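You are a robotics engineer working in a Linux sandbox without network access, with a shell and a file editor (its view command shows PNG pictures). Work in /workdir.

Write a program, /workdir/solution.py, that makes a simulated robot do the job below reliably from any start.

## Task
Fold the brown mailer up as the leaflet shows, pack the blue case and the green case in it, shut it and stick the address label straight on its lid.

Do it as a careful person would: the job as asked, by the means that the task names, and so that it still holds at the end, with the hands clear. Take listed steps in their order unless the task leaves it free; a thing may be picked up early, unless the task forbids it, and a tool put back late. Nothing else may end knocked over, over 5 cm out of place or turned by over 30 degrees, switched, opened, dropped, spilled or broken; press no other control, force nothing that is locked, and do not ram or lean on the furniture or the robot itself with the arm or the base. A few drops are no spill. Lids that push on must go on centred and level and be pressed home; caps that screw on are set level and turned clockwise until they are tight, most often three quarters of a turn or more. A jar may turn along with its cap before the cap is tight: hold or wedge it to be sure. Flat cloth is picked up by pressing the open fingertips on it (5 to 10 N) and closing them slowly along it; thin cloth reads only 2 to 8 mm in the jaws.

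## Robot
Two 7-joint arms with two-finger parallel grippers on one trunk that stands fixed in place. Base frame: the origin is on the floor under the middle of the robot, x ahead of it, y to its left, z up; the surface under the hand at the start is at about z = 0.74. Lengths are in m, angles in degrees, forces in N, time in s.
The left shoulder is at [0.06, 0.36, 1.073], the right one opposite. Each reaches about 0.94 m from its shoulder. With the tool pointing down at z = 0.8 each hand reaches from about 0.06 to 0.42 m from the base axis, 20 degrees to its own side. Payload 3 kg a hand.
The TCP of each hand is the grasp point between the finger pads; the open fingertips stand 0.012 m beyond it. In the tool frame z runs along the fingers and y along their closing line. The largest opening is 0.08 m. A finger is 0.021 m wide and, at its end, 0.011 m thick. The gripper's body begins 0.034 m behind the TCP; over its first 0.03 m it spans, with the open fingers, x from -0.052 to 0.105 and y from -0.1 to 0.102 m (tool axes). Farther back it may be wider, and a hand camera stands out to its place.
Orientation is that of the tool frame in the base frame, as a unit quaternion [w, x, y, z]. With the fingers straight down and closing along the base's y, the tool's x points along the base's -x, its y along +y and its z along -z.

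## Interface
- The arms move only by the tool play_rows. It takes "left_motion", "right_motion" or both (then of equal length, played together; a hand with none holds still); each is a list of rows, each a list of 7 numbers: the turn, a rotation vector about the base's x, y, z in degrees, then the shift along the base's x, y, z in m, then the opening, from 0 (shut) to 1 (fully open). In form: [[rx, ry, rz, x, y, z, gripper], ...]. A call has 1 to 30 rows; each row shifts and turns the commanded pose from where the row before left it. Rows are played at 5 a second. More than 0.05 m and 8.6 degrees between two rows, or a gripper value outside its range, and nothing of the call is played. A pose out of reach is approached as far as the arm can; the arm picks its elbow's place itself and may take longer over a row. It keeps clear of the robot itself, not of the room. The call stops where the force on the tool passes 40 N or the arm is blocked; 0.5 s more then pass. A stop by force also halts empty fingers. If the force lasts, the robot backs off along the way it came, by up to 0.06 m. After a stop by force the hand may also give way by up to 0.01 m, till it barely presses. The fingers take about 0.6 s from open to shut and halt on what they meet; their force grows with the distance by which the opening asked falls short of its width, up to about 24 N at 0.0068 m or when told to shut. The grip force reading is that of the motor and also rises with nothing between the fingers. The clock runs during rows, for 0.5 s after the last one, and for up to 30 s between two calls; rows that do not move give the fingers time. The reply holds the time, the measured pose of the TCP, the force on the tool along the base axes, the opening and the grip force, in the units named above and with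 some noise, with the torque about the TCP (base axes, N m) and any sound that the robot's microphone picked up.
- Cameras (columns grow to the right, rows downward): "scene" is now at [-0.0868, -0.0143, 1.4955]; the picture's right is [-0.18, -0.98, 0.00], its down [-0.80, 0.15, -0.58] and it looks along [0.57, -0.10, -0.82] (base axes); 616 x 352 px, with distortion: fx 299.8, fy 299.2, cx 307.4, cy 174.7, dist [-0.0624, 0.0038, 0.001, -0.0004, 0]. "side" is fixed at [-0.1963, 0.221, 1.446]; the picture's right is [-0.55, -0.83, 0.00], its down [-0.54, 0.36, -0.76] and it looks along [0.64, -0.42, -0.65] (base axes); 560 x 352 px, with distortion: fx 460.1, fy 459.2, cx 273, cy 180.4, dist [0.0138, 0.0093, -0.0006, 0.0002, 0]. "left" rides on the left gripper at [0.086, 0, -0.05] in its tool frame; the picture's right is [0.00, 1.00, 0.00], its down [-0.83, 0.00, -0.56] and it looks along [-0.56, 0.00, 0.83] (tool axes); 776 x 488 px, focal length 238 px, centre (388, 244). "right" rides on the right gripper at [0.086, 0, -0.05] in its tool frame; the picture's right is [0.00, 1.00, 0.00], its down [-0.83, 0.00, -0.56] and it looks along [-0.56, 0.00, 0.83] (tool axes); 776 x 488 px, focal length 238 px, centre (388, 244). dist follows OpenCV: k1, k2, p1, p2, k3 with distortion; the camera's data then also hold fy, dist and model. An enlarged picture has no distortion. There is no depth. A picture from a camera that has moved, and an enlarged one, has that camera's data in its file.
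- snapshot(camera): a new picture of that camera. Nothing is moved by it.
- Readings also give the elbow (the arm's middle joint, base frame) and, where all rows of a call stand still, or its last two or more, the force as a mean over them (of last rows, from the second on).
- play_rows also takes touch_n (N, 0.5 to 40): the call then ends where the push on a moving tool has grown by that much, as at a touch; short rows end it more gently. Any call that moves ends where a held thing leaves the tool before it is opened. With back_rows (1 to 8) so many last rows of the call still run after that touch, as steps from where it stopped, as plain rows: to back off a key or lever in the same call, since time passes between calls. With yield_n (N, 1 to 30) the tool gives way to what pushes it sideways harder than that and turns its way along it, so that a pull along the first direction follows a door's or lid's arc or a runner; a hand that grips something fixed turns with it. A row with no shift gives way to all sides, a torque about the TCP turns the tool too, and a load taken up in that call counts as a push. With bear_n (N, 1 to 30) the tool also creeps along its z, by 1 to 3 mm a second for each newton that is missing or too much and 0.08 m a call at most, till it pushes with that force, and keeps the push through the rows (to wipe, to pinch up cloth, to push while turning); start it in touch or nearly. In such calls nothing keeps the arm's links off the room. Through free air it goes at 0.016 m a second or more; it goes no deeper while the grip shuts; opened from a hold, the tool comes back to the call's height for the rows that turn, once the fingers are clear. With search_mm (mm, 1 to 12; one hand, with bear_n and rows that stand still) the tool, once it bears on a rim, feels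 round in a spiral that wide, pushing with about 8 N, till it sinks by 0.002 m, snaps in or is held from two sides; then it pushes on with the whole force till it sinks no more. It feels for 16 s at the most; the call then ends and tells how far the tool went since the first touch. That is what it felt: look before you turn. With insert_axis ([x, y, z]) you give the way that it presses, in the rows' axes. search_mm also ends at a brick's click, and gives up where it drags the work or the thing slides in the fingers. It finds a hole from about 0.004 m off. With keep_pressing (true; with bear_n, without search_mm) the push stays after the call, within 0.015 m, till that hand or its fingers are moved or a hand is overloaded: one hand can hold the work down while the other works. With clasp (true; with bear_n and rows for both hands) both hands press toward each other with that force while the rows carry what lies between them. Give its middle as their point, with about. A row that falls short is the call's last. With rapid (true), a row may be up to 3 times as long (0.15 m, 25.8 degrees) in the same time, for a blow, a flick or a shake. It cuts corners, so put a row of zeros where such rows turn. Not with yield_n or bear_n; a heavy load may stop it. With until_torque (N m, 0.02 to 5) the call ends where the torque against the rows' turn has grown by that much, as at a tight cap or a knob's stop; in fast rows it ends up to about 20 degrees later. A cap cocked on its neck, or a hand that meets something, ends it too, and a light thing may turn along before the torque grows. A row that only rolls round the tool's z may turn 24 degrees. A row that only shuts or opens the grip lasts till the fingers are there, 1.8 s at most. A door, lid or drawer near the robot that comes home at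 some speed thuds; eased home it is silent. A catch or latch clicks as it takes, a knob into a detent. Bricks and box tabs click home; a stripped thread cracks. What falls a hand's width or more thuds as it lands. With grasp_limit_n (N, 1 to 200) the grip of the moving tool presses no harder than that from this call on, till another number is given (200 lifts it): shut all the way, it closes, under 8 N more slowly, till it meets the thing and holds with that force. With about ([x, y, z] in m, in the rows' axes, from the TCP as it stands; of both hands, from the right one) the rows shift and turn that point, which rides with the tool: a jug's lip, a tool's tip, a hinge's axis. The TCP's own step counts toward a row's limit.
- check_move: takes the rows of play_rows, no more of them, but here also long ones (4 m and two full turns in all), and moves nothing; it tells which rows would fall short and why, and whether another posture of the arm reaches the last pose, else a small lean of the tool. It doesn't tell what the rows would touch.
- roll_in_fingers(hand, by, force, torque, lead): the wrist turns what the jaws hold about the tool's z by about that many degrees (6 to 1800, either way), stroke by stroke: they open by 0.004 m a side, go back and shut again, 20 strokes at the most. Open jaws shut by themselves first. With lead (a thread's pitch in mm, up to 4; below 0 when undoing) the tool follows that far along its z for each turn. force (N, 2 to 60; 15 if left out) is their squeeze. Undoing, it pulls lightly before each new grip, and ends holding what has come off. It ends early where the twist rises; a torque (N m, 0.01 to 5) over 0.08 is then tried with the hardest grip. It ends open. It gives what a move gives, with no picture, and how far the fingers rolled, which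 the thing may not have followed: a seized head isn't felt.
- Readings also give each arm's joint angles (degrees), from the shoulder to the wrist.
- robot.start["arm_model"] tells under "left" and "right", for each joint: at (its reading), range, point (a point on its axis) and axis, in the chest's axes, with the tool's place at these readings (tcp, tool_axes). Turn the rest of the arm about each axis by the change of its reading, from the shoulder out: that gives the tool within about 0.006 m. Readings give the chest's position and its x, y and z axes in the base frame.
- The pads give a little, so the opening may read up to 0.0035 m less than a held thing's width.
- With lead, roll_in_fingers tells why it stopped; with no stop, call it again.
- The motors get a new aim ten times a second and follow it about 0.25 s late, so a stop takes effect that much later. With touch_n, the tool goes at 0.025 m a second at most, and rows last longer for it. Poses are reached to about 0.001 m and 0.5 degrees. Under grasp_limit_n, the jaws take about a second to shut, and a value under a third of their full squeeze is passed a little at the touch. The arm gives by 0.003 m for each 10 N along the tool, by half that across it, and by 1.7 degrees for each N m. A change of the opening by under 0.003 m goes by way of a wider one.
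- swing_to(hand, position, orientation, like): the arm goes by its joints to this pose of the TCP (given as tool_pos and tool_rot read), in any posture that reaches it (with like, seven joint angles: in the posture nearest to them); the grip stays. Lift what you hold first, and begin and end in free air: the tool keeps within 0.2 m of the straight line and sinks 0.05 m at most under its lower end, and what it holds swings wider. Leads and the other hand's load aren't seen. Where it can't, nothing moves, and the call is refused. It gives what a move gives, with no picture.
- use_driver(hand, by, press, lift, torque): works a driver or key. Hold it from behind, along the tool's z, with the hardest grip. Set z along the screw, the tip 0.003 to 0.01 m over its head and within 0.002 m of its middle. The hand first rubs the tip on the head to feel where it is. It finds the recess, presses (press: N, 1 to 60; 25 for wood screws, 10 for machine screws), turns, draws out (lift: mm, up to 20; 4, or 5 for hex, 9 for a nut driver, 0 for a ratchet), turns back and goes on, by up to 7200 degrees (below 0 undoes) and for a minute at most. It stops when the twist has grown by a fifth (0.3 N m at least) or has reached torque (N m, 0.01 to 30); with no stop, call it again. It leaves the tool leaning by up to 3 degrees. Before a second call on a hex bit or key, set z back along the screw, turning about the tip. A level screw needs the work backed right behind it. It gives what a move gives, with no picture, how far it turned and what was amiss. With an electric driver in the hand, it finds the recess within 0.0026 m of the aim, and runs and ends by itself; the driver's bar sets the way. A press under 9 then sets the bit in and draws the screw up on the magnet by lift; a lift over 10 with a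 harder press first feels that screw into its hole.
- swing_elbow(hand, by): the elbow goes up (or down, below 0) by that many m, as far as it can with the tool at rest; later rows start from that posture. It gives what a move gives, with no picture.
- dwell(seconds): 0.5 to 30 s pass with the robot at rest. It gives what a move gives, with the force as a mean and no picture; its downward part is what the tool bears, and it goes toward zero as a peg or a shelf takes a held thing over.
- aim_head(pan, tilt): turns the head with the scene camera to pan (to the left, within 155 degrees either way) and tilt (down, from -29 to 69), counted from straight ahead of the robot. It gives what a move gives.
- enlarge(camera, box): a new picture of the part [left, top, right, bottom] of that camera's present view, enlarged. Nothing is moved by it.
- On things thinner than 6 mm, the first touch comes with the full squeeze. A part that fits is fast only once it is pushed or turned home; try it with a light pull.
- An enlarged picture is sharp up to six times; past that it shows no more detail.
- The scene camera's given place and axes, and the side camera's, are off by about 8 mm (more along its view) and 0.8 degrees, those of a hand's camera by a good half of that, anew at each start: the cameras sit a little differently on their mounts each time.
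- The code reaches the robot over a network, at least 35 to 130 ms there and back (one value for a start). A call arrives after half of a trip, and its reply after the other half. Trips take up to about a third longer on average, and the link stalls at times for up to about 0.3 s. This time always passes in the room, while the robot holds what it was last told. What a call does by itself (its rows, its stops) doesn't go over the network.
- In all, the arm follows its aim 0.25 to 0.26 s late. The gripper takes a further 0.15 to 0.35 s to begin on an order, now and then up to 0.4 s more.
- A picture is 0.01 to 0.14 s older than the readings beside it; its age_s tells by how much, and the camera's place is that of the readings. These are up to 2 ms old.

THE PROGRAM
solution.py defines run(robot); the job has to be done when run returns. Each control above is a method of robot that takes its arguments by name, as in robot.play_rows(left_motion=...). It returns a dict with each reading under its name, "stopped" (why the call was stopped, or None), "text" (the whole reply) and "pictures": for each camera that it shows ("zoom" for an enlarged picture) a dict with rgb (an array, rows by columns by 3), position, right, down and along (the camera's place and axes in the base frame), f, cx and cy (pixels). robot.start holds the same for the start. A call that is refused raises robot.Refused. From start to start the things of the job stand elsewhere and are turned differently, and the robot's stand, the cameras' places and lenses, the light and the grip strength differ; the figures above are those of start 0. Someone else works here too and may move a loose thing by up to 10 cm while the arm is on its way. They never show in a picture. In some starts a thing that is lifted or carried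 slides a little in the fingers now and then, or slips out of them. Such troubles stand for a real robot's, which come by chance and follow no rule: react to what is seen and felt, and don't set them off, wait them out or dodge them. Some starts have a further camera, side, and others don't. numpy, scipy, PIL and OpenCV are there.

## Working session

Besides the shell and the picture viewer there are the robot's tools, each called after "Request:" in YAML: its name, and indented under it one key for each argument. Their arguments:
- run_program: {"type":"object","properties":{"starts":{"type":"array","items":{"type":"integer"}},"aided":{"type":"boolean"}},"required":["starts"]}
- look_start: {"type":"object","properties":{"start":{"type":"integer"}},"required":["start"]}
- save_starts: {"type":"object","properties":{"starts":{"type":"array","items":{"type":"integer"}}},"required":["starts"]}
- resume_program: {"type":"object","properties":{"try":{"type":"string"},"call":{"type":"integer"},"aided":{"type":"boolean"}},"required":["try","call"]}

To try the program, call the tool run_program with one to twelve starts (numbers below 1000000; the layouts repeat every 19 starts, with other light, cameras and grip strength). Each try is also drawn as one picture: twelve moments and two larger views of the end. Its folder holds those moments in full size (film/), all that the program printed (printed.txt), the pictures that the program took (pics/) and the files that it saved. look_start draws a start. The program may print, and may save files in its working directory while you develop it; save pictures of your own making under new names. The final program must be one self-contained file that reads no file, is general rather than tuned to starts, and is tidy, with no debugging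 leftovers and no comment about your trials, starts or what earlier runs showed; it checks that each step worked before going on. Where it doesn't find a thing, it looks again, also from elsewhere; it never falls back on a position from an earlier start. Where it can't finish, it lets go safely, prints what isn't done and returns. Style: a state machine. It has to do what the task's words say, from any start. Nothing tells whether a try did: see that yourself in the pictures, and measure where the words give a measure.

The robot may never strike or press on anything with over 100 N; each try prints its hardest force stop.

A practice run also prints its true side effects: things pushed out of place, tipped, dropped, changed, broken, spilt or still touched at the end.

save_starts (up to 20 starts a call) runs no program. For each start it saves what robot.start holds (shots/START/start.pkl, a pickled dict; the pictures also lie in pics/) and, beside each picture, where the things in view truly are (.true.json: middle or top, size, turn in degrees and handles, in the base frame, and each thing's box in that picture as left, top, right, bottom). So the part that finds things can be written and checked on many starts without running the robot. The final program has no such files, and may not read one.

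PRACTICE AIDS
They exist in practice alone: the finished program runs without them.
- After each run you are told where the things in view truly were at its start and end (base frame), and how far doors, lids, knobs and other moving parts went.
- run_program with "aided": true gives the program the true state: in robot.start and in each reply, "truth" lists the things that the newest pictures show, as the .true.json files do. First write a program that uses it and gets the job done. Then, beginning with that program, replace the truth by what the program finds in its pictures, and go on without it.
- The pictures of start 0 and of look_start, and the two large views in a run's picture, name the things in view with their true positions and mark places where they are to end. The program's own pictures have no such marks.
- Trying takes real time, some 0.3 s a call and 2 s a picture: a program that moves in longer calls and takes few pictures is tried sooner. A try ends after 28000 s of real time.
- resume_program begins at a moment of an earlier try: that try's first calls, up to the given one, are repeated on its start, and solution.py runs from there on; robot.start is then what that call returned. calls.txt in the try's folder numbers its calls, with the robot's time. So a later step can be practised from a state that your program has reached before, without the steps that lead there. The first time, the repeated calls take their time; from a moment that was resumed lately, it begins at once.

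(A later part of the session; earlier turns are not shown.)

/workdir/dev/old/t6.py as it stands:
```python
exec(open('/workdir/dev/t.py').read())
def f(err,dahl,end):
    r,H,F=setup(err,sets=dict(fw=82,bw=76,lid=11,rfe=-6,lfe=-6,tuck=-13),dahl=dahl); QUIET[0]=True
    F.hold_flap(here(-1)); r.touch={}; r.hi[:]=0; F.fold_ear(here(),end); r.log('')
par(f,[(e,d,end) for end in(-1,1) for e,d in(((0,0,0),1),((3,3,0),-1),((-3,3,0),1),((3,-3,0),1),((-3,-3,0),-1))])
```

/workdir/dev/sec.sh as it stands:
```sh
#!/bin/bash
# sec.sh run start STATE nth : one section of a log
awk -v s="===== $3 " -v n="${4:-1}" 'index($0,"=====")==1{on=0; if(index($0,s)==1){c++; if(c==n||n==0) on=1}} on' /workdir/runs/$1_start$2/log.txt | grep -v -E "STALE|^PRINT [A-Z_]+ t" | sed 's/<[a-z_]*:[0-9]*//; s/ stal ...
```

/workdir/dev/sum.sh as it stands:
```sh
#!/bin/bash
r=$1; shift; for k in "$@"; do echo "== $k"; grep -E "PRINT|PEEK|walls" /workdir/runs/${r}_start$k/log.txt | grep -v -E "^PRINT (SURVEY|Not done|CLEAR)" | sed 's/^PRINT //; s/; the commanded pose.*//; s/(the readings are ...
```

```bash
cd /workdir/dev; ./sum.sh 066 4 6 13 | cut -c1-200;  for k in 15 17 18; do ./sum.sh 066 $k | head -16; done
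```

```text
== 4
ARRANGE t93 #76 @287 -42 -90  TRUE e[ 0.6 -2.2  0.2]
FRONT_FLAP t125 #102 @286 -41 -90  TRUE e[ 0.  -2.6  0.4]
  ! the left hand was stopped: out of reach
FRONT_FLAP t135 #112 @287 -41 -90  TRUE e[ 0.1 -1.9  0.2]
  ! the left hand was stopped: out of reach
FRONT_FLAP t165 #136 @293 -38 -92 fw=23 
PLACE t273 #266 @316 -7 -92  TRUE e[-0.3 -1.7  0.2]
  ! the blank does not come to its place
PLACE t327 #317 @368 48 -90  
TUCK_FLAP t399 #375 @365 47 -89  
  ! the tuck flap did not stay up
TUCK_FLAP t448 #416 @365 48 -89  
  ! the tuck flap did not stay up
TUCK_FLAP t498 #458 @364 48 -89  
  ! the tuck flap did not stay up
TUCK_FLAP t529 #482 @358 46 -88 tuck=26 
BACK_WALL t598 #531 @357 44 -89 bw=85 lid=7 tuck=1 lbe=-14 rbe=-15 
FRONT_WALL t684 #594 @460 41 -95 fw=82 bw=79 lfe=-14 rfe=-14 
RIGHT_EARS t709 #611 @459 41 -95 rfe=92 
  ! the right  row 3 (right hand):  40 N 
RIGHT_EARS t737 #637 @448 41 -99 bw=71 rfe=97 rbe=92 TRUE rfe:91.0
RIGHT_FLAP t766 #659 @449 41 -99 rwt=14 riw=19 TRUE riw:3.6 rwt:26.7 rfe:91.0
NUDGE t783 #670 @448 41 -99 bw=63 TRUE bw:19.8 tuck:59.3 lbe:-3.3
  ! the back wall stands at only 63 degrees
NUDGE t802 #684 @448 41 -99 lid=3 TRUE bw:19.1 tuck:60.7 lbe:-3.4
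  ! the back wall stands at only 62 degrees
NUDGE t823 #698 @447 41 -99  TRUE bw:19.1 tuck:60.2 lbe:-3.2
RIGHT_WALL t866 #724 @448 39 -99 bw=49 lid=-2 row=90 rwt=94 riw=85 TRUE e[ 2.  -1.  -0.3] rwt:85.7 riw:93.6 rfe:89.2
TRIM t885 #735 @448 41 -99 bw=26 lbe=-7 llw=-6 TRUE tuck:57.9 rwt:85.6
  ! the back wall stands at only 26 degrees
TRIM t900 #749 @446 41 -100 llw=1 TRUE tuck:55.9 rwt:85.6
  ! the back wall stands at only 22 degrees
TRIM t915 #763 @446 41 -100 bw=20 TRUE tuck:57.4 rwt:85.6
  ! the back wall stands at only 20 degrees
TRIM t930 #777 @445 41 -100 rlw=4 TRUE tuck:56.7 rwt:85.6
  ! the back wall stands at only 21 degrees
TRIM t945 #791 @444 41 -100  TRUE tuck:56.5 rwt:85.5
  ! the back wall stands at only 21 degrees
TRIM t960 #805 @444 41 -100  TRUE tuck:57.4 rwt:85.5
  ! the back wall stands at only 20 degrees
== 6
ARRANGE t114 #90 @566 -78 -98  TRUE e[-2.3 -0.1 -0.2]
FRONT_FLAP t165 #130 @579 -82 -93 fw=34 TRUE e[-1.8  0.7  0.5]
PLACE t165 #133 @579 -82 -94  TRUE e[-1.8  0.5  0.5]
TUCK_FLAP t201 #157 @573 -81 -95 tuck=28 
BACK_WALL t281 #208 @572 -82 -95 bw=86 lid=6 tuck=2 lbe=-12 rbe=-13 
FRONT_WALL t349 #256 @568 15 -89 fw=83 bw=76 lfe=-12 rfe=-14 
RIGHT_EARS t386 #284 @556 14 -93 bw=71 rfe=93 rbe=93 rlw=4 
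RIGHT_FLAP t418 #306 @557 14 -93 rwt=15 riw=18 TRUE riw:0.9 rwt:29.2
NUDGE t428 #309 @557 14 -93  
  ! the right  row 3 (right hand):  40 N 
NUDGE t453 #333 @555 14 -94 bw=62 TRUE bw:20.3 tuck:56.9 lbe:-3.0
  ! the back wall stands at only 62 degrees
NUDGE t474 #347 @554 14 -95  TRUE bw:19.9 tuck:56.7 lbe:-3.2
RIGHT_WALL t515 #371 @555 12 -94 bw=54 lid=2 row=91 rwt=95 riw=85 TRUE e[ 1.9 -0.4 -0.5] rwt:89.9 lbe:-6.0
TRIM t535 #382 @553 13 -95  TRUE bw:22.1 tuck:52.7 lbe:-3.3
  ! the back wall stands at only 54 degrees
TRIM t553 #396 @552 14 -96 bw=22 TRUE tuck:55.8 lbe:-3.1 rwt:89.8
  ! the back wall stands at only 22 degrees
TRIM t569 #410 @550 13 -96 lbe=-6 TRUE tuck:53.5 rwt:89.8
  ! the back wall stands at only 22 degrees
TRIM t585 #424 @550 13 -96  TRUE tuck:56.9 rwt:89.8
  ! the back wall stands at only 22 degrees
TRIM t601 #438 @549 13 -97  TRUE tuck:54.8 rwt:89.8
  ! the back wall stands at only 22 degrees
TRIM t617 #452 @549 14 -97  TRUE tuck:54.8 rwt:89.8
  ! the back wall stands at only 22 degrees
== 13
ARRANGE t178 #132 @509 -96 -92  TRUE e[-2.1 -1.4  0.5]
FRONT_FLAP t234 #173 @520 -98 -89 fw=19 TRUE e[-2.5 -1.3  0.3]
  ! the front wall stands at only 19 degrees
FRONT_FLAP t266 #197 @527 -99 -85 fw=43 
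PLACE t292 #218 @513 -94 -92  TRUE e[-0.7 -1.7  0.3]
TUCK_FLAP t347 #258 @514 -94 -92 lid=4 tuck=27 
BACK_WALL t425 #309 @512 -95 -92 bw=86 tuck=2 lbe=-14 rbe=-14 TRUE e[-0.3 -1.8 -0.1]
FRONT_WALL t487 #356 @517 -74 -90 fw=83 lfe=-14 rfe=-14 
RIGHT_EARS t524 #384 @515 -70 -91 rfe=94 rbe=91 TRUE rbe:61.6
RIGHT_FLAP t556 #406 @516 -71 -91 rwt=15 riw=19 TRUE riw:0.9 rwt:30.1 rbe:61.1 rfe:87.7
NUDGE t571 #417 @512 -73 -92  TRUE rbe:60.5
RIGHT_WALL t612 #441 @515 -73 -91 bw=73 row=90 rwt=93 riw=85 TRUE e[ 0.4  2.  -0. ]
TRIM t633 #452 @493 -74 -98  TRUE lid:-71.1 tuck:75.1 bw:57.9
  ! the back wall stands at only 69 degrees
TRIM t653 #466 @470 -68 -107 bw=67 TRUE lid:-71.7 tuck:71.9 bw:58.7
  ! the back wall stands at only 67 degrees
TRIM t674 #480 @450 -59 -114 llw=-4 TRUE lid:-72.8 tuck:71.2 bw:60.2
LEFT_EARS t765 #541 @513 -103 -95 lid=14 tuck=6 lfe=93 lbe=66 
  ! the left back ear stands at only 66 degrees
LEFT_EARS t786 #558 @515 -106 -96 lbe=83 
LEFT_FLAP t818 #580 @514 -107 -96  
  ! the side flap did not stay up
LEFT_FLAP t847 #602 @515 -108 -96  
  ! the side flap did not stay up
LEFT_FLAP t878 #625 @514 -108 -96  
  ! the side flap did not stay up
LEFT_FLAP t913 #650 @515 -108 -96 bw=71 lbe=79 
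  ! the side flap did not stay up
LEFT_FLAP t943 #673 @515 -108 -96 tuck=11 rlw=-5 
  ! the side flap did not stay up
LEFT_FLAP t970 #694 @516 -108 -96  
  ! the side flap did not stay up
== 15
ARRANGE t137 #104 @491 -145 85  
  ! the left hand was stopped: out of reach
ARRANGE t243 #171 @380 -80 -89  
FRONT_FLAP t296 #211 @386 -79 -89 fw=39 
PLACE t296 #214 @386 -79 -89  
TUCK_FLAP t332 #239 @381 -82 -87 tuck=28 
BACK_WALL t406 #289 @382 -83 -88 bw=87 lid=6 tuck=-0 lbe=-13 rbe=-14 
FRONT_WALL t492 #352 @467 -113 -91 fw=83 bw=79 lfe=-13 rfe=-12 
RIGHT_EARS t532 #380 @455 -113 -96 bw=71 rfe=99 rbe=95 rlw=4 
RIGHT_FLAP t565 #403 @455 -113 -96 rwt=14 riw=19 TRUE riw:4.2 rwt:26.2 rfe:89.0
NUDGE t576 #406 @455 -113 -96  
  ! the right  row 3 (right hand):  40 N 
NUDGE t595 #422 @454 -112 -96  
  ! the right  row 3 (right hand):  40 N 
NUDGE t614 #438 @453 -112 -96  
== 17
  ! the case is not between the fingers
ARRANGE t108 #89 @594 -65 46  TRUE e[-2.4 -0.9 -0.1]
  ! the left hand was stopped: out of reach
ARRANGE t189 #142 @483 -42 -90  
FRONT_FLAP t240 #182 @488 -43 -88 fw=38 
PLACE t240 #185 @488 -43 -88  
TUCK_FLAP t273 #208 @483 -41 -90 tuck=28 
BACK_WALL t345 #259 @482 -41 -91 bw=87 lid=6 tuck=40 lbe=-12 rbe=5 TRUE bw:123.1 rbe:-12.4
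FRONT_WALL t408 #306 @484 -16 -90 fw=82 bw=81 tuck=44 lfe=-12 rfe=-14 rbe=-8 
RIGHT_EARS t444 #334 @473 -13 -95 bw=71 rfe=89 rbe=94 
RIGHT_FLAP t477 #357 @473 -14 -94 rwt=14 riw=18 TRUE riw:0.9 rwt:28.5
NUDGE t494 #368 @472 -14 -95 bw=60 TRUE bw:20.0 tuck:58.5 lbe:-3.0
  ! the back wall stands at only 60 degrees
NUDGE t512 #382 @471 -14 -95 bw=28 TRUE bw:19.4 tuck:58.6 lbe:-3.0
  ! the back wall stands at only 28 degrees
== 18
ARRANGE t110 #90 @475 -32 -90  
FRONT_FLAP t160 #129 @480 -33 -90 fw=39 
PLACE t160 #132 @480 -33 -90  
TUCK_FLAP t217 #175 @475 -31 -91 tuck=37 
BACK_WALL t291 #226 @475 -30 -91 bw=86 lid=7 tuck=1 lbe=-15 rbe=-15 
FRONT_WALL t353 #273 @481 5 -89 fw=83 bw=81 lfe=-14 rfe=-15 
RIGHT_EARS t389 #301 @470 4 -94 bw=71 rfe=98 rbe=93 
RIGHT_FLAP t420 #323 @470 4 -94 rwt=14 riw=18 TRUE riw:4.8 rwt:26.5 rfe:91.1
NUDGE t430 #326 @470 4 -94  
  ! the right  row 3 (left hand):  40 N 
NUDGE t456 #350 @468 4 -95 bw=58 TRUE bw:19.6 tuck:56.9 lbe:-3.2
  ! the back wall stands at only 58 degrees
NUDGE t474 #364 @467 4 -95 bw=28 lid=2 lbe=-11 TRUE bw:19.7 tuck:58.1 lbe:-3.0
  ! the back wall stands at only 28 degrees
NUDGE t491 #378 @466 4 -96 bw=21 TRUE tuck:57.4
```

```bash
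cd /workdir/dev; ls old65; grep -n "def fold_ear" -A16 old65/fold.py; grep -n "def at_ear" -A4 old65/fold.py; grep -n SWEEP old65/fold.py | head -2; ls /workdir/runs | tail -40 | tr '\n' ' '; for d in /workdir/runs/065_start*; do echo $d; grep -E "^PRINT (BACK_WALL|FRONT_WALL|RIGHT_EARS|NUDGE|RIGHT_FLAP|EARS)" $d/log.txt | cut -c1-200; done
```

```text
consts.py
core.py
dbg.py
eyes.py
fold.py
job.py
kin.py
shape.py
sight.py
stub.py
t.py
253:    def fold_ear(self, end):
254-        """Sweeps an ear round with one finger, then squeezes it against its wall."""
255-        jaws, finger = partial(self.at_ear, end), partial(self.at_ear, end, width=46, inner=True)
256-        self.approach(jaws(33, -WALL_Y, 46).backed(45), finger(33, 32), jaws(-15, 0, 46))
257-        self.move(finger(33, 32).backed(45))
258-        self.look()
259-        self.move(finger(33, 32))
260-        self.move(*[finger(*at) for at in SWEEP], step=7)
261-        self.move(*[jaws(-15, y, width) for y, width in ((6, 32), (1, 22), (-2, 14), (-3, 9))], rest=4)
262-        self.move(*[jaws(*at) for at in ((-15, -6, 26), (-13, -10, 42), (-6, -12, 52), (10, -12, 52))], step=6)
263-        self.move(self.aim.backed(65))
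264-
265-    def roll_side(self):
266-        """Rolls a half-raised side flap over the ears with one finger and presses its tab home. Tells whether it clicked."""
267-        def finger(x, z, width, lean):
268-            """While it is high, the hand also leans forward to pass the lid's wing."""
269-            bow = turn(OUTWARD, np.interp(z, [23, 60], [0, 7]))
249:    def at_ear(self, end, x, y, width, inner=False):
250-        """The jaws, or the `inner` finger, that far outside an ear's crease. `end` is 1 at the back, -1 at the front."""
251-        return self.grip((EAR_X + x, end * (WALL_Y + 6 + y), 36), leaning(OUTWARD, 67), UP, width, FRONT * end, inner * (width + FINGER) / 2)
252-
253-    def fold_ear(self, end):
8:SWEEP = ((33, 12), (33, 2), (32, -8), (30, -16), (26, -22), (20, -24), (13, -23), (5, -20), (-4, -18), (-15, -15))
260:        self.move(*[finger(*at) for at in SWEEP], step=7)
059_start16 059_start6 059_start8 060_start0 061_start16 062_start8 063_start16 063_start4 063_start6 063_start8 064_start11 064_start13 064_start16 064_start2 064_start4 064_start6 064_start8 064_start9 065_start0 065_start11 065_start14 065_start16 065_start2 065_start4 065_start5 065_start6 065_start8 065_start9 066_start0 066_start1 066_start10 066_start13 066_start15 066_start17 066_start18 066_start3 066_start4 066_start6 066_start7 066_start9 /workdir/runs/065_start0
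/workdir/runs/065_start11
PRINT BACK_WALL t295 #242 @498 -29 -90 bw=85 lid=4 lbe=-12 rbe=-12
PRINT FRONT_WALL t351 #289 @505 -18 -90 fw=85 lfe=-15 rfe=-15
PRINT RIGHT_EARS t386 #329 @483 -9 -98 rfe=89 rbe=17
PRINT RIGHT_EARS t447 #392 @490 -21 -95 lbe=-8 rbe=96 rlw=5
PRINT RIGHT_FLAP t474 #412 @491 -21 -94 rwt=29 riw=4
/workdir/runs/065_start14
/workdir/runs/065_start16
PRINT BACK_WALL t272 #227 @491 -44 -90 bw=123 lid=6 lbe=-12 llw=4 rbe=-12
PRINT FRONT_WALL t335 #275 @496 35 -89 fw=84 bw=78 lfe=-14 rfe=-14
PRINT RIGHT_EARS t371 #315 @485 34 -93 lbe=-8 rfe=92 rbe=95 rlw=6
PRINT RIGHT_FLAP t401 #336 @485 34 -93 rwt=9 riw=25
/workdir/runs/065_start2
PRINT BACK_WALL t296 #250 @415 -15 -90 
PRINT BACK_WALL t350 #286 @415 -15 -90 bw=85 lid=4 tuck=2 lbe=-12 rbe=-12
PRINT FRONT_WALL t410 #333 @465 -33 -93 fw=84 bw=81 lfe=-13 rfe=-13
PRINT RIGHT_EARS t447 #374 @466 -31 -93 lbe=-8 rfe=91 rbe=92 rlw=6
PRINT RIGHT_FLAP t476 #395 @466 -31 -93 rwt=9 riw=25
/workdir/runs/065_start4
/workdir/runs/065_start5
PRINT BACK_WALL t228 #210 @366 -25 -89 
PRINT BACK_WALL t301 #270 @367 -25 -89 bw=85 lid=3 lbe=-13 rbe=-13
PRINT FRONT_WALL t378 #333 @469 -52 -92 fw=84 bw=79 lfe=-13 rfe=-13
PRINT RIGHT_EARS t412 #373 @457 -51 -96 lbe=-9 rfe=87 rbe=95 rlw=4
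PRINT RIGHT_FLAP t440 #394 @458 -51 -96 rwt=9 riw=24
/workdir/runs/065_start6
PRINT BACK_WALL t240 #198 @563 -84 -99 bw=85 lid=6 lbe=-12 rbe=-12
PRINT FRONT_WALL t306 #246 @561 11 -88 fw=84 bw=77 lfe=-13 rfe=-13
PRINT RIGHT_EARS t344 #286 @550 10 -93 lbe=-8 rfe=88 rbe=96 rlw=5
PRINT RIGHT_FLAP t372 #306 @551 10 -92 rwt=24 riw=9
/workdir/runs/065_start8
PRINT BACK_WALL t267 #214 @469 -101 -91 bw=86 lid=5 lbe=-13 rbe=-13
PRINT FRONT_WALL t331 #261 @477 -36 -89 fw=85 bw=80 lfe=-15 rfe=-15
PRINT RIGHT_EARS t369 #301 @466 -36 -94 lbe=-9 rfe=89 rbe=95 rlw=4
PRINT RIGHT_FLAP t400 #322 @467 -36 -93 rwt=8 riw=26
/workdir/runs/065_start9
PRINT BACK_WALL t363 #270 @363 -58 -88 bw=86 lid=6 lbe=-14 rbe=-14
PRINT FRONT_WALL t445 #333 @466 -57 -93 fw=85 bw=78 lfe=-15 rfe=-15
PRINT RIGHT_EARS t481 #373 @454 -56 -97 lbe=-10 rfe=91 rbe=94 rlw=8
PRINT RIGHT_FLAP t510 #393 @455 -57 -97 rwt=27 riw=6
```

```bash
cd /workdir/dev; ./sec.sh 066 13 RIGHT_EARS 1 220; ./sec.sh 066 10 RIGHT_EARS 1 220; ./sec.sh 066 13 NUDGE 1 220;  ./sec.sh 066 13 RIGHT_WALL 1 220; ./sec.sh 066 13 TRIM 1 220; cat mock.py | head -150
```

```text
===== RIGHT_EARS call 356
357 t490 rise:1008 R p[  30 -125  245] F[1 1 0] w46.4
358 t493 swing:233 R p[165  -6 252] F[ 0 -1  0] w46.4 q[  0   3  -6 139  70  77  39]
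359 t494 travel:1019 R p[164  -5  58] F[-1  0  0] w46.4
360 t496 fold_ear:1221 R p[ 165 -112   57] F[1 0 1] w46.4
   look 49 #363 m0.97 cpu0.4 @517 -75 -90.1 fw=83 bw=82 lid=4 lfe=-13 lbe=-15 rfe=-14 rbe=-14
364 t498 fold_ear:1224 R p[ 124 -114   41] F[0 0 0] w46.4
365 t502 fold_ear:1225 R p[ 76 -66  42] F[1 1 1] w46.9
366 t505 fold_ear:1226 R p[ 77 -49  41] F[ 0 -1  0] w8.8
367 t507 fold_ear:1227 R p[101 -40  41] F[ 0 -1 -1] w51.8
368 t508 fold_ear:1228 R p[161 -40  67] F[0 0 0] w51.8
   look 50 #371 m0.97 cpu0.5 @516 -75 -90.1 fw=85 bw=77 lid=4 lfe=-13 lbe=-16 rfe=93 rbe=-14
372 t511 approach:1024 R p[167   6  58] F[ 0 -1 -1] w45.9
373 t512 fold_ear:1221 R p[165 112  59] F[ 0 -1 -1] w45.9
   look 51 #376 m0.97 cpu0.3 @516 -75 -90.2 fw=84 bw=77 lid=4 lfe=-14 lbe=-15 rfe=92 rbe=-13
377 t514 fold_ear:1224 R p[124 112  41] F[1 0 1] w45.9
378 t518 fold_ear:1225 R p[88 67 43] F[22  2  6] w46.1
379 t520 fold_ear:1226 R p[86 52 43] F[19  0  5] w9.0
380 t522 fold_ear:1227 R p[101  40  41] F[ 0  0 -1] w52.2
381 t524 fold_ear:1228 R p[160  40  66] F[-1  0  0] w52.2
   look 52 #384 m0.95/0.95 cpu0.7 @515 -70 -90.6 fw=85 bw=85 lid=6 lfe=-14 lbe=-14 rfe=94 rbe=91 TRUE rbe:61.6
===== RIGHT_EARS call 312
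313 t418 rise:1008 R p[  29 -122  248] F[0 0 1] w46.2
314 t421 swing:233 R p[165  -5 252] F[1 0 0] w46.2 q[  6  -1   4 144  82  66  41]
315 t423 travel:1019 R p[166  -6  60] F[ 0 -1  0] w46.2
316 t424 fold_ear:1221 R p[ 166 -111   58] F[-1  0  0] w46.2
   look 45 #319 m0.92 cpu0.3 @486 36 -89.3 fw=83 bw=79 lid=6 tuck=41 lfe=-14 lbe=-14 rfe=-15 rbe=-8
320 t426 fold_ear:1224 R p[ 123 -112   41] F[1 1 0] w46.2
321 t430 fold_ear:1225 R p[ 76 -64  41] F[1 1 0] w46.3
322 t433 fold_ear:1226 R p[ 76 -48  42] F[1 0 0] w7.9
323 t435 fold_ear:1227 R p[102 -39  41] F[0 0 0] w52.1
324 t436 fold_ear:1228 R p[158 -40  67] F[-1 -1  0] w52.1
   look 46 #327 m0.92 cpu0.3 @486 37 -89.4 fw=85 bw=76 lid=5 tuck=41 lfe=-14 lbe=-14 rfe=93 rbe=-10
328 t438 approach:1024 R p[165   7  58] F[0 0 0] w46.3
329 t440 fold_ear:1221 R p[166 113  58] F[1 0 0] w46.3
   look 47 #332 m0.92 cpu0.4 @485 36 -89.4 fw=84 bw=76 lid=5 tuck=41 lfe=-15 lbe=-12 rfe=92 rbe=-11
333 t442 fold_ear:1224 R p[123 112  42] F[ 0  0 -1] w46.3
334 t446 fold_ear:1225 R p[76 67 41] F[ 1 -1  0] w46.3
335 t449 fold_ear:1226 R p[76 50 43] F[1 0 1] w9.0
336 t451 fold_ear:1227 R p[100  40  40] F[1 0 0] w51.2
337 t452 fold_ear:1228 R p[161  42  66] F[0 0 1] w51.2
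   look 48 #340 m0.92/0.92 cpu0.8 @488 39 -88.7 fw=86 bw=83 lid=7 tuck=42 lfe=-16 lbe=-12 rfe=92 rbe=90
===== NUDGE call 406
407 t559 rise:1008 R p[161  -2 253] F[0 0 1] w10.5
408 t565 swing:233 R p[ 32 112 252] F[0 0 0] w10.5 q[  -2   33   30   86   -6   85 -151]
409 t566 travel:1019 R p[ 33 110  54] F[ 0 -1  0] w10.5
   look 55 #412 m0.94 cpu0.3 @515 -71 -90.7 fw=83 bw=81 lid=4 lfe=-14 lbe=-15 rfe=93 rbe=90 rwt=15 riw=18 TRUE rbe:61.1
413 t570 nudge_back_wall:1196 R p[31 49 64] F[0 4 1] w10.5
414 t571 nudge_back_wall:1197 R p[ 32 112  57] F[ 0  0 -1] w10.5
   look 56 #417 m0.94/0.94 cpu0.5 @512 -73 -91.7 fw=84 bw=87 lid=6 lfe=-14 lbe=-15 rfe=93 rbe=90 rwt=15 riw=18 TRUE rbe:60.5
===== RIGHT_WALL call 417
418 t575 rise:1008 R p[ 28 115 253] F[-2  0  0] w0.0
419 t580 swing:233 R p[221 -11 251] F[0 0 0] w0.0 q[ 10 -15  -2 151  10  37   1]
420 t582 travel:1019 R p[221 -11  90] F[0 0 0] w0.0
   look 57 #423 m0.95 cpu0.3 @513 -73 -91.5 fw=84 bw=87 lid=6 lfe=-14 lbe=-14 rfe=93 rbe=90 rwt=15 riw=18 TRUE riw:0.9 rwt:30.0 rbe:60.5
424 t584 roll_side:1260 R p[221 -11  35] F[1 0 1] w0.0
425 t586 roll_side:1261 R p[181 -10  48] F[0 0 0] w0.0
426 t589 roll_side:1262 R p[121  -9  78] F[1 0 1] w73.6
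427 t592 roll_side:1263 R p[75 -8 61] F[1 1 2] w50.6
428 t594 roll_side:1264 R p[66 -8 54] F[-3 -7 38] w36.3
429 t596 latch_side:1276 R p[ 79 -10  34] F[0 1 0] w13.3
430 t598 latch_side:1278 R p[81 -9 35] F[3 0 0] w8.7
431 t599 latch_side:1279 R p[81 -9 35] F[1 1 0] w9.2
432 t601 latch_side:1280 R p[ 81 -10  33] F[ 2 -2  6] w9.2
433 t602 latch_side:1282 R p[81 -8 28] F[4 0 8] w9.1
434 t604 latch_side:1282 R p[81 -8 26] F[ 6 -3 17] w9.9 heard: click
435 t607 latch_side:1284 R p[82 -9 27] F[0 0 0] w15.5
436 t608 latch_side:1285 R p[81 -9 32] F[0 0 0] w15.5
437 t609 latch_side:1288 R p[77 -9 33] F[0 0 0] w35.7
438 t612 latch_side:1289 R p[ 61 -10  89] F[ 1  1 -1] w69.5
   look 58 #441 m0.97/0.97 cpu3.2 @515 -73 -91.0 fw=84 bw=73 lid=2 lfe=-14 lbe=-15 llw=-3 rfe=93 rbe=90 row=90 rwt=93 riw=85 rlw=-3 TRUE e[ 0.4  2.  -0. ]
===== TRIM call 441
442 t618 rise:1008 R p[ 60 -13 251] F[0 1 0] w10.3
443 t624 swing:233 R p[ 31 112 252] F[0 0 0] w10.3 q[  -1   32   29   87   -5   84 -151]
444 t626 travel:1019 R p[ 32 115  57] F[1 3 4] w10.2
   look 59 #447 m0.54/0.55 cpu2.5 @513 -73 -91.3 fw=84 bw=72 lid=2 lfe=-14 lbe=-15 llw=-2 rfe=93 rbe=90 row=89 rwt=93 riw=85 rlw=-3 TRUE lid:-74.3 tuck:172.0 bw:54.4 lbe:-9.3
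448 t631 nudge_back_wall:1196 R p[35 54 66] F[ 6  8 12] w9.5
449 t633 nudge_back_wall:1197 R p[ 32 113  56] F[0 0 1] w9.9
   look 60 #452 m0.52/0.53/0.52 cpu2.0 @493 -74 -98.4 fw=85 bw=69 lid=3 lfe=-14 lbe=-14 llw=-3 rfe=93 rbe=90 row=90 rwt=92 riw=85 rlw=-3 TRUE lid:-71.1 tuck:75.1 bw:57.9
PRINT Trouble keeping the back wall upright: the back wall stands at only 69 degrees
453 t637 draw_off:1041 R p[ 14 136  56] F[ 0 -1  0] w18.2
454 t639 draw_off:1041 R p[ 11 155 103] F[ 0 -1  0] w18.2
455 t640 draw_off:1041 R p[ 12 155 134] F[0 0 0] w18.2
"""Offline mock: blank with plastic creases + two floating compliant hands, robot-like API."""
import numpy as np, mujoco, cv2, ast
from scipy.spatial.transform import Rotation as Rot
A=np.array
def arc(cx,cy,r,a0,a1,n=4): return [(cx+r*np.cos(a),cy+r*np.sin(a)) for a in np.radians(np.linspace(a0,a1,n))]
def rect(x0,x1,y0,y1): return [(x0,y0),(x1,y0),(x1,y1),(x0,y1)]
MU=[.85]
P={}  # name: parent, pivot, axis, polys, crease length
P['base']=(None,None,None,[rect(-74.5,74.5,-45.6,45.6)]+[[(s*x,y) for x,y in q] for s in(1,-1) for q in(rect(74.5,83.2,11,45.6),rect(74.5,83.2,-45.6,-11),rect(79.5,83.2,-11,11))],0)
P['fw']=('base',(0,-45.6),(-1,0),[rect(-80,-11,-103.5,-45.6),rect(11,80,-103.5,-45.6),rect(-11,11,-93,-45.6)],160)
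P['bw']=('base',(0,45.6),(1,0),[rect(-80,80,45.6,103.6)],160)
P['lid']=('bw',(0,103.6),(1,0),[rect(-72,72,103.6,191.2)],144)
P['tuck']=('lid',(0,191.2),(1,0),[[(-67.5,191.2),(67.5,191.2)]+arc(47.5,222,20,0,90)+arc(-47.5,222,20,90,180)],135)
for s,n in((1,'r'),(-1,'l')):
    m=lambda q:[(s*x,y) for x,y in q]
    ear=[(80,49),(121,49),(121,86),(97,101.5),(80,101.5)]
    P[n+'fe']=('fw',(s*80,-75),(0,-s),[m([(x,-y) for x,y in ear])],52)
    P[n+'be']=('bw',(s*80,75),(0,-s),[m(ear)],52)
    P[n+'ow']=('base',(s*83.2,0),(0,-s),[m(rect(83.2,141.3,-46.5,46.5))],91)
    P[n+'wt']=(n+'ow',(s*141.3,0),(0,-s),[m(rect(141.3,148,-42.5,42.5))],85)
    P[n+'iw']=(n+'wt',(s*148,0),(0,-s),[m([(148,-42.3),(204.5,-39.5),(204.5,39.5),(148,42.3)]),m(rect(204.5,207.5,-9,9))],85)
    P[n+'w']=('lid',(s*72,145),(0,-s),[m([(72,106),(88,111),(103,121),(114,132),(121,143),(121,167),(72,184)])],78)
FULL={'fw':'front wall','bw':'back wall','lid':'lid','tuck':'tuck flap'}
for n,w in(('r','right'),('l','left')): FULL.update({n+'fe':w+' front ear',n+'be':w+' back ear',n+'ow':w+' outer wall',n+'wt':w+' wall top',n+'iw':w+' inner wall',n+'w':w+' lid wing'})
SETX=[0,14,21,31,40,58,88,113,132,141,147,180,400]; SETY=[0,0,4,10,15.5,27,44.5,59,72,78,83,104,320]
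MX=[0,6,12,21,40,88,147,400]; MY=[0,.042,.065,.095,.135,.185,.23,.26]
def vs(v): return ' '.join('%.6f'%x for x in np.ravel(v))
def build(c,yaw,edge,cases):
    meshes=[]
    def mesh(v): meshes.append('<mesh name="m%d" vertex="%s"/>'%(len(meshes),vs(A(v)/1000))); return 'm%d'%(len(meshes)-1)
    def panel(n):
        par,piv,ax,polys,L=P[n]
        s='<body name="%s" %s>'%(n,'pos="%f %f 0.7415" euler="0 0 %f"'%(c[0],c[1],yaw) if par is None else '')
        s+='<joint type="free" damping="0.00002"/>' if par is None else '<joint name="%s" pos="%s" axis="%s" armature="0.00001" damping="%f" range="-170 178"/>'%(n,vs(A([*piv,0])/1000),vs([*ax,0]),L*1e-5)
        for i,q in enumerate(polys): s+='<geom name="%s.%d" type="mesh" mesh="%s" density="150" friction="0.45" rgba=".8 .6 .38 1"/>'%(n,i,mesh([(x,y,z) for x,y in q for z in(-1.5,1.5)]))
        if n=='base': s+='<site name="rslot" pos=".0765 0 0" size=".001"/><site name="lslot" pos="-.0765 0 0" size=".001"/>'
        if n[1:]=='iw': s+='<site name="%s" pos="%f 0 0" size=".001"/>'%(n,.206 if n[0]=='r' else -.206)
        return s+''.join(panel(k) for k in P if P[k][0]==n)+'</body>'
    def hand(h,y):
        g=lambda n,v,col,mu=MU[0]:'<body gravcomp="1"><geom name="%s.%s" type="mesh" mesh="%s" mass=".001" priority="1" friction="%f .004" condim="4" rgba="%s 1" contype="%d" conaffinity="%d"/></body>'%(h,n,mesh(v),mu,col,2 if h=='left' else 4,5 if h=='left' else 3)
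        box=lambda x,y,z:[(a,b,c_) for a in x for b in y for c_ in z]
        s='<body name="%s" pos="0.45 %f 1.02" quat="0 0 1 0" gravcomp="1"><joint type="free"/><inertial pos="0 0 0" mass="3" diaginertia=".03 .03 .03"/>'%(h,y)
        s+=g('body',[(a*t,b*w,z) for t,w,z in((14,98,-34),(20,102,-40),(23,102,-60),(27,100,-85),(27,80,-110)) for a in(1,-1) for b in(1,-1)],'.9 .9 .9',.6)
        s+=g('block',box((-52,-20),(-13,13),(-46,-83)),'.6 .6 .9',.6)
        Rc=Rot.from_euler('y',-34,degrees=True).as_matrix()
        s+=g('cam',A(box((-12.5,12.5),(-12.5,12.5),(-12.5,12.5)))@Rc.T+[95,0,-67],'.9 .3 .3',.6)
        s+=g('stick',[(x,b,z+d) for x,z in((30,-97),(85,-72)) for b in(-6,6) for d in(-5,5)],'.5 .3 .3',.6)
        s+=g('link7',[(x,y_,z) for x,y_ in arc(0,0,45,0,330,12) for z in(-110,-260)],'.8 .8 .8',.6)
        for k in(1,-1):
            s+='<body name="%s%d" gravcomp="1"><joint name="%s%d" type="slide" axis="0 %d 0" range="0 .04" damping="60" armature=".5"/><inertial pos="0 0 0" mass=".05" diaginertia="1e-5 1e-5 1e-5"/>'%(h,k,h,k,k)
            s+=g('fin%d'%k,[(a*t,k*y_,z) for t,ys,z in((8.75,(1.2,11),12),(10.5,(1.5,25),-23),(10.5,(1.5,26),-36)) for a in(1,-1) for y_ in ys],'.35 .35 .35')
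            s+=g('pad%d'%k,box((-8.5,8.5),(0,8*k),(-6,11.2)),'.15 .15 .15')+'</body>'
        return s+'</body>'
    body=panel('base')+hand('left',.25)+hand('right',-.3)
    for i,(x,y,z,a) in enumerate(cases): body+='<body name="case%d" pos="%f %f %f" euler="0 0 %f"><freejoint/><geom name="case%d." type="box" size=".049 .026 .008" mass=".05" friction=".45" rgba="%s 1"/></body>'%(i,x,y,z,a,i,('.2 .3 .9','.2 .8 .4')[i])
    ex=''.join('<exclude body1="%s1" body2="%s-1"/>'%(h,h) for h in('left','right'))+'<exclude body1="row" body2="riw"/><exclude body1="low" body2="liw"/>'*0
    eq=''.join('<joint joint1="%s1" joint2="%s-1" solref=".004 1" solimp=".999 .9999 .001"/>'%(h,h) for h in('left','right'))
    eq+=''.join('<connect site1="%siw" site2="%sslot" active="false" solref=".01 1"/>'%(n,n) for n in 'rl')
    return mujoco.MjModel.from_xml_string('''<mujoco><option timestep="0.002" integrator="implicitfast" cone="elliptic" impratio="100"/>
<default><geom solref=".005 1" solimp=".98 .995 .001"/></default><asset>%s</asset><worldbody>
<geom name="table." type="box" size=".4 .9 .02" pos="%f 0 .72" priority="1" friction=".3" rgba=".55 .62 .66 1"/>%s</worldbody><contact>%s</contact><equality>%s</equality></mujoco>'''%(''.join(meshes),edge+.4,body,ex,eq))
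class Mock:
    class Refused(Exception): pass
    def __init__(s,c=(.5,0),yaw=-90,edge=.35,cases=(),law='plateau',seed=0,sets=None,gain=1,dahl=1.,now=None):
        s.m=m=build(c,yaw,edge,cases); s.d=d=mujoco.MjData(m); s.rng=np.random.default_rng(seed); s.law=law; s.nc=len(cases)
        s.J=[n for n in P if n!='base']; s.jid=A([m.joint(n).id for n in s.J]); s.qa=m.jnt_qposadr[s.jid]; s.L=A([P[n][4] for n in s.J])/160*gain
        s.peak=np.zeros(len(s.J))+14.; s.rest=np.zeros(len(s.J)); s.latch={'r':False,'l':False}
        for n,v in (sets or {}).items():
            i=s.J.index(n); s.rest[i]=v; s.peak[i]=max(14,np.interp(abs(v),SETY[1:],SETX[1:])); d.qpos[s.qa[i]]=np.radians(v)
        for n,v in (now or {}).items(): d.qpos[s.qa[s.J.index(n)]]=np.radians(v)
        s.dahl=np.sign(s.rest)*dahl; s.th=np.degrees(d.qpos[s.qa])
        s.H={}
        for h in('left','right'):
            b=m.body(h); da=m.jnt_dofadr[b.jntadr[0]]; m.dof_damping[da:da+3]=170; m.dof_damping[da+3:da+6]=2
            f=[m.joint(h+k).id for k in('1','-1')]; d.qpos[m.jnt_qposadr[f]]=.04
            s.H[h]=dict(b=b.id,da=da,qa=m.jnt_qposadr[b.jntadr[0]],fq=m.jnt_qposadr[f],fd=m.jnt_dofadr[f],g=1.,lim=24.,keep=False,F=np.zeros(3),T=np.zeros(3),gf=0,off=np.zeros(3))
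        for h,H in s.H.items(): H['p'],H['R']=s.pose(h); H['ap'],H['aR']=s.pose(h)
        s.frames=[]; s.film=0; s.touch={}; s.sounds=[]; s.hi=np.zeros(len(s.J)); s.view=dict(); s.maxF=0
        s.step(.3); s.start=s.reply(None); s.start['arm_model']=ast.literal_eval(open('/workdir/runs/002_start4/printed.txt').read().split('\n')[1]); s.start['pictures']={}
    def pose(s,h): b=s.H[h]['b']; return s.d.xpos[b].copy(),s.d.xmat[b].reshape(3,3).copy()
    def creases(s):
        th=np.degrees(s.d.qpos[s.qa]); s.hi=np.maximum(s.hi,th)
        s.peak=np.maximum(s.peak,abs(th)); e=s.peak-np.interp(s.peak,SETX,SETY)
        s.rest=np.clip(s.rest,th-e,th+e)
        band=.5+.1*abs(s.rest); s.dahl=np.clip(s.dahl-(th-s.th)/2.5,-1,1); s.th=th
        k=np.interp(s.peak,MX,MY)/(e+2*band)
        s.m.jnt_stiffness[s.jid]=k*s.L*57.3; s.m.qpos_spring[s.qa]=np.radians(s.rest+band*(s.dahl-np.sign(s.rest)))
        for i,n in enumerate('rl'):
            if not s.latch[n] and th[s.J.index(n+'iw')]>50 and np.linalg.norm(s.d.site_xpos[s.m.site(n+'iw').id]-s.d.site_xpos[s.m.site(n+'slot').id])<.003: s.latch[n]=True; s.sounds.append('a click'); s.d.eq_active[2+i]=1
    def step(s,T,fn=None):
        m,d=s.m,s.d; n=max(1,int(round(T/.008))); e=np.zeros(3); q=np.zeros(4); q2=np.zeros(4)
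        for i in range(n):
            if fn: fn((i+1)/n)
            for h,H in s.H.items():
                p,R=s.pose(h); H['ap']+=(H['p']-H['ap'])*.06; mujoco.mju_mat2Quat(q,(H['R']@H['aR'].T).ravel()); mujoco.mju_quat2Vel(e,q,1)
                mujoco.mju_axisAngle2Quat(q2,e/(np.linalg.norm(e)+1e-12),np.linalg.norm(e)*.06); M=np.zeros(9); mujoco.mju_quat2Mat(M,q2); H['aR']=M.reshape(3,3)@H['aR']
                mujoco.mju_mat2Quat(q,(H['aR']@R.T).ravel()); mujoco.mju_quat2Vel(e,q,1)
                F=2600*(H['ap']+H['off']-p); Tq=34*e; d.xfrc_applied[H['b']]=[*F,*Tq]; v=d.qvel[H['da']:H['da']+6]
                H['F']=H['F']*.8+.2*(170*v[:3]-F); H['T']=H['T']*.8+.2*(2*R@v[3:]-Tq)
                w=d.qpos[H['fq']].sum(); H['gf']=np.clip((H['g']*.08-w)*3500,-H['lim'],24); d.qfrc_applied[H['fd']]=H['gf']; m.dof_damping[H['fd']]=300
            s.creases()
            mujoco.mj_step(m,d,4)
            if i%5==0:
                f=np.zeros(6)
                for j in range(d.ncon):
                    a,b=sorted([m.geom(int(g)).name for g in d.contact[j].geom],key=lambda x:not x.startswith(('left','right')))
                    if a.startswith(('left','right')):
                        mujoco.mj_contactForce(m,d,j,f); k=a[0].upper()+a.split('.')[1][:3]+'-'+(b if b.startswith(('left','right')) else b.split('.')[0]); s.touch[k]=max(s.touch.get(k,0),f[0])
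            if s.film and d.time>=s.nextf: s.nextf+=s.film; s.shot()
    def ang(s): return dict(zip(s.J,np.degrees(s.d.qpos[s.qa])))
    def truth(s):
        b=s.m.body('base').id; R=s.d.xmat[b].reshape(3,3)
        T=[dict(name='brown mailer',centre=s.d.xpos[b].tolist(),yaw=np.degrees(np.arctan2(R[1,0],R[0,0])),tilt=np.degrees(np.arccos(min(1,R[2,2]))),exact=True)]
        for i in range(s.nc):
            b=s.m.body('case%d'%i).id; R=s.d.xmat[b].reshape(3,3); T.append(dict(name='case',centre=s.d.xpos[b].tolist(),yaw=np.degrees(np.arctan2(R[1,0],R[0,0]))))
        return T+[dict(name='brown mailer '+FULL[n],now=a) for n,a in s.ang().items()]
    def reply(s,stopped):
        r=dict(clock=round(s.d.time,1),stopped=stopped,text='\n'.join('sound: '+x for x in s.sounds),truth=s.truth(),pictures={}); s.sounds=[]
        r['chest position']=[0,0,1.0723]; r['chest axes']=np.eye(3).tolist()
        for h,H in s.H.items():
            p,R=s.pose(h); q=Rot.from_matrix(R).as_quat()
            r.update({h+'_tool_pos':p-H['off'],h+'_tool_rot':[q[3],*q[:3]],h+'_force':H['F'].copy(),h+'_ft_torque':H['T'].copy(),h+'_gripper_width':s.d.qpos[H['fq']].sum(),h+'_gripper_force':abs(H['gf']),h+'_joint angles':H.get('q',[-30,0,0,120,0,50,0])})
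        return r
    def reset(s,h): H=s.H[h]; H['p'],H['R']=s.pose(h); H['p']=H['p']-H['off']; H['keep']=False
    def play_rows(s,left_motion=None,right_motion=None,touch_n=None,bear_n=None,keep_pressing=False,grasp_limit_n=None,rapid=False,insert_axis=None):
        rows={h:A(v,float) for h,v in(('left',left_motion),('right',right_motion)) if v is not None}; N=len(next(iter(rows.values()))); assert N<=30; stop=None
        for h,v in rows.items():
            assert (np.linalg.norm(v[:,:3],axis=1)<=8.6).all() and (np.linalg.norm(v[:,3:6],axis=1)<=.05).all() and (v[:,6]>=0).all() and (v[:,6]<=1).all()
            if s.H[h]['keep']: s.reset(h)
            if grasp_limit_n: s.H[h]['lim']=min(24,grasp_limit_n)
        F0={h:s.H[h]['F'].copy() for h in rows}
        for i in range(N):
            T=max(.2,max(np.linalg.norm(v[i,3:6]) for v in rows.values())/.025) if touch_n else .2
            for h,v in rows.items():
                if not v[i,:6].any() and abs(v[i,6]-s.H[h]['g'])>.04: T=max(T,.9)
            n=int(round(T/.04))
            for k in range(n):
                for h,v in rows.items():
                    H=s.H[h]; H['p']=H['p']+v[i,3:6]/n; H['R']=Rot.from_rotvec(v[i,:3]/n,degrees=True).as_matrix()@H['R']; H['g']=v[i,6]
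                    if bear_n: z=H['R'][:,2] if insert_axis is None else A(insert_axis); H['p']=H['p']+z*(.016 if -H['F']@z<.4 and not v[i,:6].any() else np.clip((bear_n+H['F']@z)*.001,-.02,.02))*.04
                    if touch_n and np.linalg.norm(H['F']-F0[h])>touch_n: stop='touch'
                for H in s.H.values():
                    s.maxF=max(s.maxF,np.linalg.norm(H['F']))
                    if np.linalg.norm(H['F'])>40: stop='force'
                if stop: break
                s.step(.04)
            if stop: break
        if stop:
            for h in s.H:
```

```bash
cd /workdir/dev; sed -n 150,220p mock.py; cat t.py; cat t6.py
```

```text
            for h in s.H:
                if stop=='force' or not s.H[h]['keep']: s.reset(h)
        s.step(.5); r=s.reply(stop)
        if bear_n:
            for h in rows:
                if keep_pressing: s.H[h]['keep']=True
        return r
    def dwell(s,seconds): s.step(seconds); return s.reply(None)
    def swing_to(s,hand,position,orientation,like=None):
        H=s.H[hand]; H['q']=like; s.d.qpos[H['qa']:H['qa']+7]=[*position,*orientation]; mujoco.mj_forward(s.m,s.d); H['p'],H['R']=s.pose(hand); H['ap'],H['aR']=s.pose(hand); H['keep']=False; s.step(.1); return s.reply(None)
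    def snapshot(s,camera): return dict(truth=s.truth(),pictures={},text='',stopped=None)
    enlarge=lambda s,camera,box:s.snapshot(camera)
    def log(s,t=''):
        a=s.ang(); T=s.truth()[0]
        print('%-10s t=%.0f'%(t,s.d.time),' '.join('%s=%.0f%s'%(n,a[n],'(%.0f)'%h if h>a[n]+6 else '') for n,h in zip(s.J,s.hi) if abs(a[n])>1.5 or h>8),'| at %.1f %.1f z%.1f yaw%.1f tilt%.0f'%(*(A(T['centre'])*1000-[500,0,741.5]),T['yaw']+90,T['tilt']),'latch' *sum(s.latch.values()),'|',' '.join('%s:%.0f'%kv for kv in s.touch.items() if kv[1]>.15))
        s.touch={}; s.hi=np.degrees(s.d.qpos[s.qa])
    def roll(s,dt,**view): s.film=dt; s.nextf=s.d.time; s.view=view
    def shot(s,**kw):
        v=dict(az=-25,el=25,at=(.52,0,.81),size=.42,W=300,Hh=230); v.update(s.view); v.update(kw); W,Hh=v['W'],v['Hh']
        az,el=np.radians([v['az'],v['el']]); f=A([np.cos(el)*np.cos(az),-np.cos(el)*np.sin(az),-np.sin(el)]); r=np.cross(f,[0,0,1]); r/=np.linalg.norm(r); dn=np.cross(f,r); D=1.5
        u,w=np.meshgrid((np.arange(W)-W/2)/W*v['size']/D,(np.arange(Hh)-Hh/2)/W*v['size']/D); V=(f+u[...,None]*r+w[...,None]*dn).reshape(-1,3); V/=np.linalg.norm(V,axis=1)[:,None]
        g=np.zeros(len(V),np.int32); dist=np.zeros(len(V)); nr=np.zeros(len(V)*3)
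        mujoco.mj_multiRay(s.m,s.d,A(v['at'])-D*f,V.ravel(),None,1,-1,g,dist,nr,len(V),5)
        sh=.45+.55*abs(nr.reshape(-1,3)@A([-.5,.3,.81])); im=(s.m.geom_rgba[g,2::-1]*sh[:,None]*255*(g>=0)[:,None]).reshape(Hh,W,3); bid=s.m.geom_bodyid[g].reshape(Hh,W)
        im[1:][bid[1:]!=bid[:-1]]*=.4; im[:,1:][bid[:,1:]!=bid[:,:-1]]*=.4; im=im.astype('u1').copy(); cv2.putText(im,'%.1f'%s.d.time,(2,12),0,.45,(0,255,255),1); s.frames.append(im)
    def save(s,cols=5,path='/tmp/m.png'):
        F=s.frames+[s.frames[0]*0]*(-len(s.frames)%cols); cv2.imwrite(path,np.vstack([np.hstack(F[i:i+cols]) for i in range(0,len(F),cols)]))
if __name__=='__main__':
    import time
    t=time.time(); r=Mock(sets=dict(fw=80,bw=80,rfe=90,rbe=90,riw=20)); r.step(1); print(time.time()-t); r.log(); t=time.time(); r.shot(size=.8); r.shot(az=60); print(time.time()-t); r.save(2)
"""harness: exec library + mock"""
import sys,io,contextlib,re; sys.path.insert(0,'/workdir/dev')
from mock import Mock,FULL
for f in('core.py','kin.py','shape.py','fold.py'): exec(compile(open('/workdir/dev/'+f).read(),f,'exec'))
np.set_printoptions(precision=1,suppress=True,linewidth=200)
class MockEyes:
    def __init__(s,r,err): s.r=r; s.err=err; s.check_mailer()
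    def check_mailer(s):
        t=s.r.truth()[0]; S=Site(vec(*t['centre'][:2],.74),t['yaw']); s.site=Site(S.point((*s.err[:2],0)),S.yaw+s.err[2]); s.angles={FULL[k]:v for k,v in s.r.ang().items()}
    def foresee(s,*g): pass
    def foresee_move(s,*a): pass
    def label_place(s): return Site(s.site.point((19,0,0)),s.site.yaw)
    def slopes(s): return s.angles['back wall'],s.angles['back wall']+s.angles['lid']
    def case(s,i): t=s.r.truth()[1+i]; return Site(vec(*t['centre'][:2],.74),t['yaw'])
def simple_swing(self,hand,pose,*later): self.swing_to(hand,pose,np.zeros(7))
Hands.swing=simple_swing; REC=[]
_play=Hands.play; VERB=[0]
def play(self,paths,*a,**k):
    f=sys._getframe(1)
    while f.f_code.co_name in('move','move_both','bear','play','carry'): f=f.f_back
    for h,p in paths.items(): REC.extend((h,f.f_code.co_name,x,None) for x in p)
    out=_play(self,paths,*a,**k)
    if VERB[0] and f.f_code.co_name not in('travel','fly_over','hold','land','let_go'): self.robot.log('%s:%d w%.1f'%(f.f_code.co_name[:9],f.f_lineno,self.width(next(iter(paths)))))
    return out
Hands.play=play
def setup(err=(0,0,0),**kw):
    r=Mock(c=(.5,0),yaw=-90,edge=.2,**kw); H=Hands(r); E=MockEyes(r,err); G.r=r; G.E=E; return r,Worker(H,E,'left'),Worker(H,E,'right')
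class G: pass
def par(f,jobs):
    import multiprocessing as mp
    global _w
    def _w(j):
        o=io.StringIO()
        with contextlib.redirect_stdout(o):
            try: f(*j)
            except Trouble as e: print('TROUBLE',e); G.r.log('x')
        return '%s\n%s'%(j,o.getvalue())
    with mp.Pool(2) as p:
        for s in p.imap(_w,jobs): print(s,end='',flush=True)
def boxed(err=(0,0,0),packed=False,cases=(),now={},**sets):
    S=dict(fw=76,bw=76,lid=12,tuck=-8,rfe=88,lfe=88,rbe=88,lbe=88,row=47,low=47,rwt=47,lwt=47,riw=58,liw=58); S.update(sets)
    r,L,R=setup(err,sets=S,now={**dict(fw=89,bw=89,row=89.5,low=89.5,rwt=90,lwt=90,riw=90.5,liw=90.5),**now},cases=[(.504,0,.7512,-90),(.504,0,.7674,-90)] if packed else cases)
    log=r.log
    def short(t):
        o=io.StringIO()
        with contextlib.redirect_stdout(o): log(t)
        print(re.sub(r' ([lr]([fb]e|ow|wt|iw))=\S+|latch','',o.getvalue()),end='')
    r.log=short; return r,L,R
from t import *
import mock
def go(err,mu,ow,wt,iw,v=0):
    mock.MU[0]=mu
    r,L,R=setup(err,sets=dict(fw=84,bw=84,lid=5,rfe=92,rbe=92,row=ow,rwt=wt,riw=iw))
    L.hold('flap'); r.log('held'); VERB[0]=v
    print('click',R.roll_side()); r.step(1); r.log('end')
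if __name__=='__main__': par(go,eval(sys.argv[1]))
```

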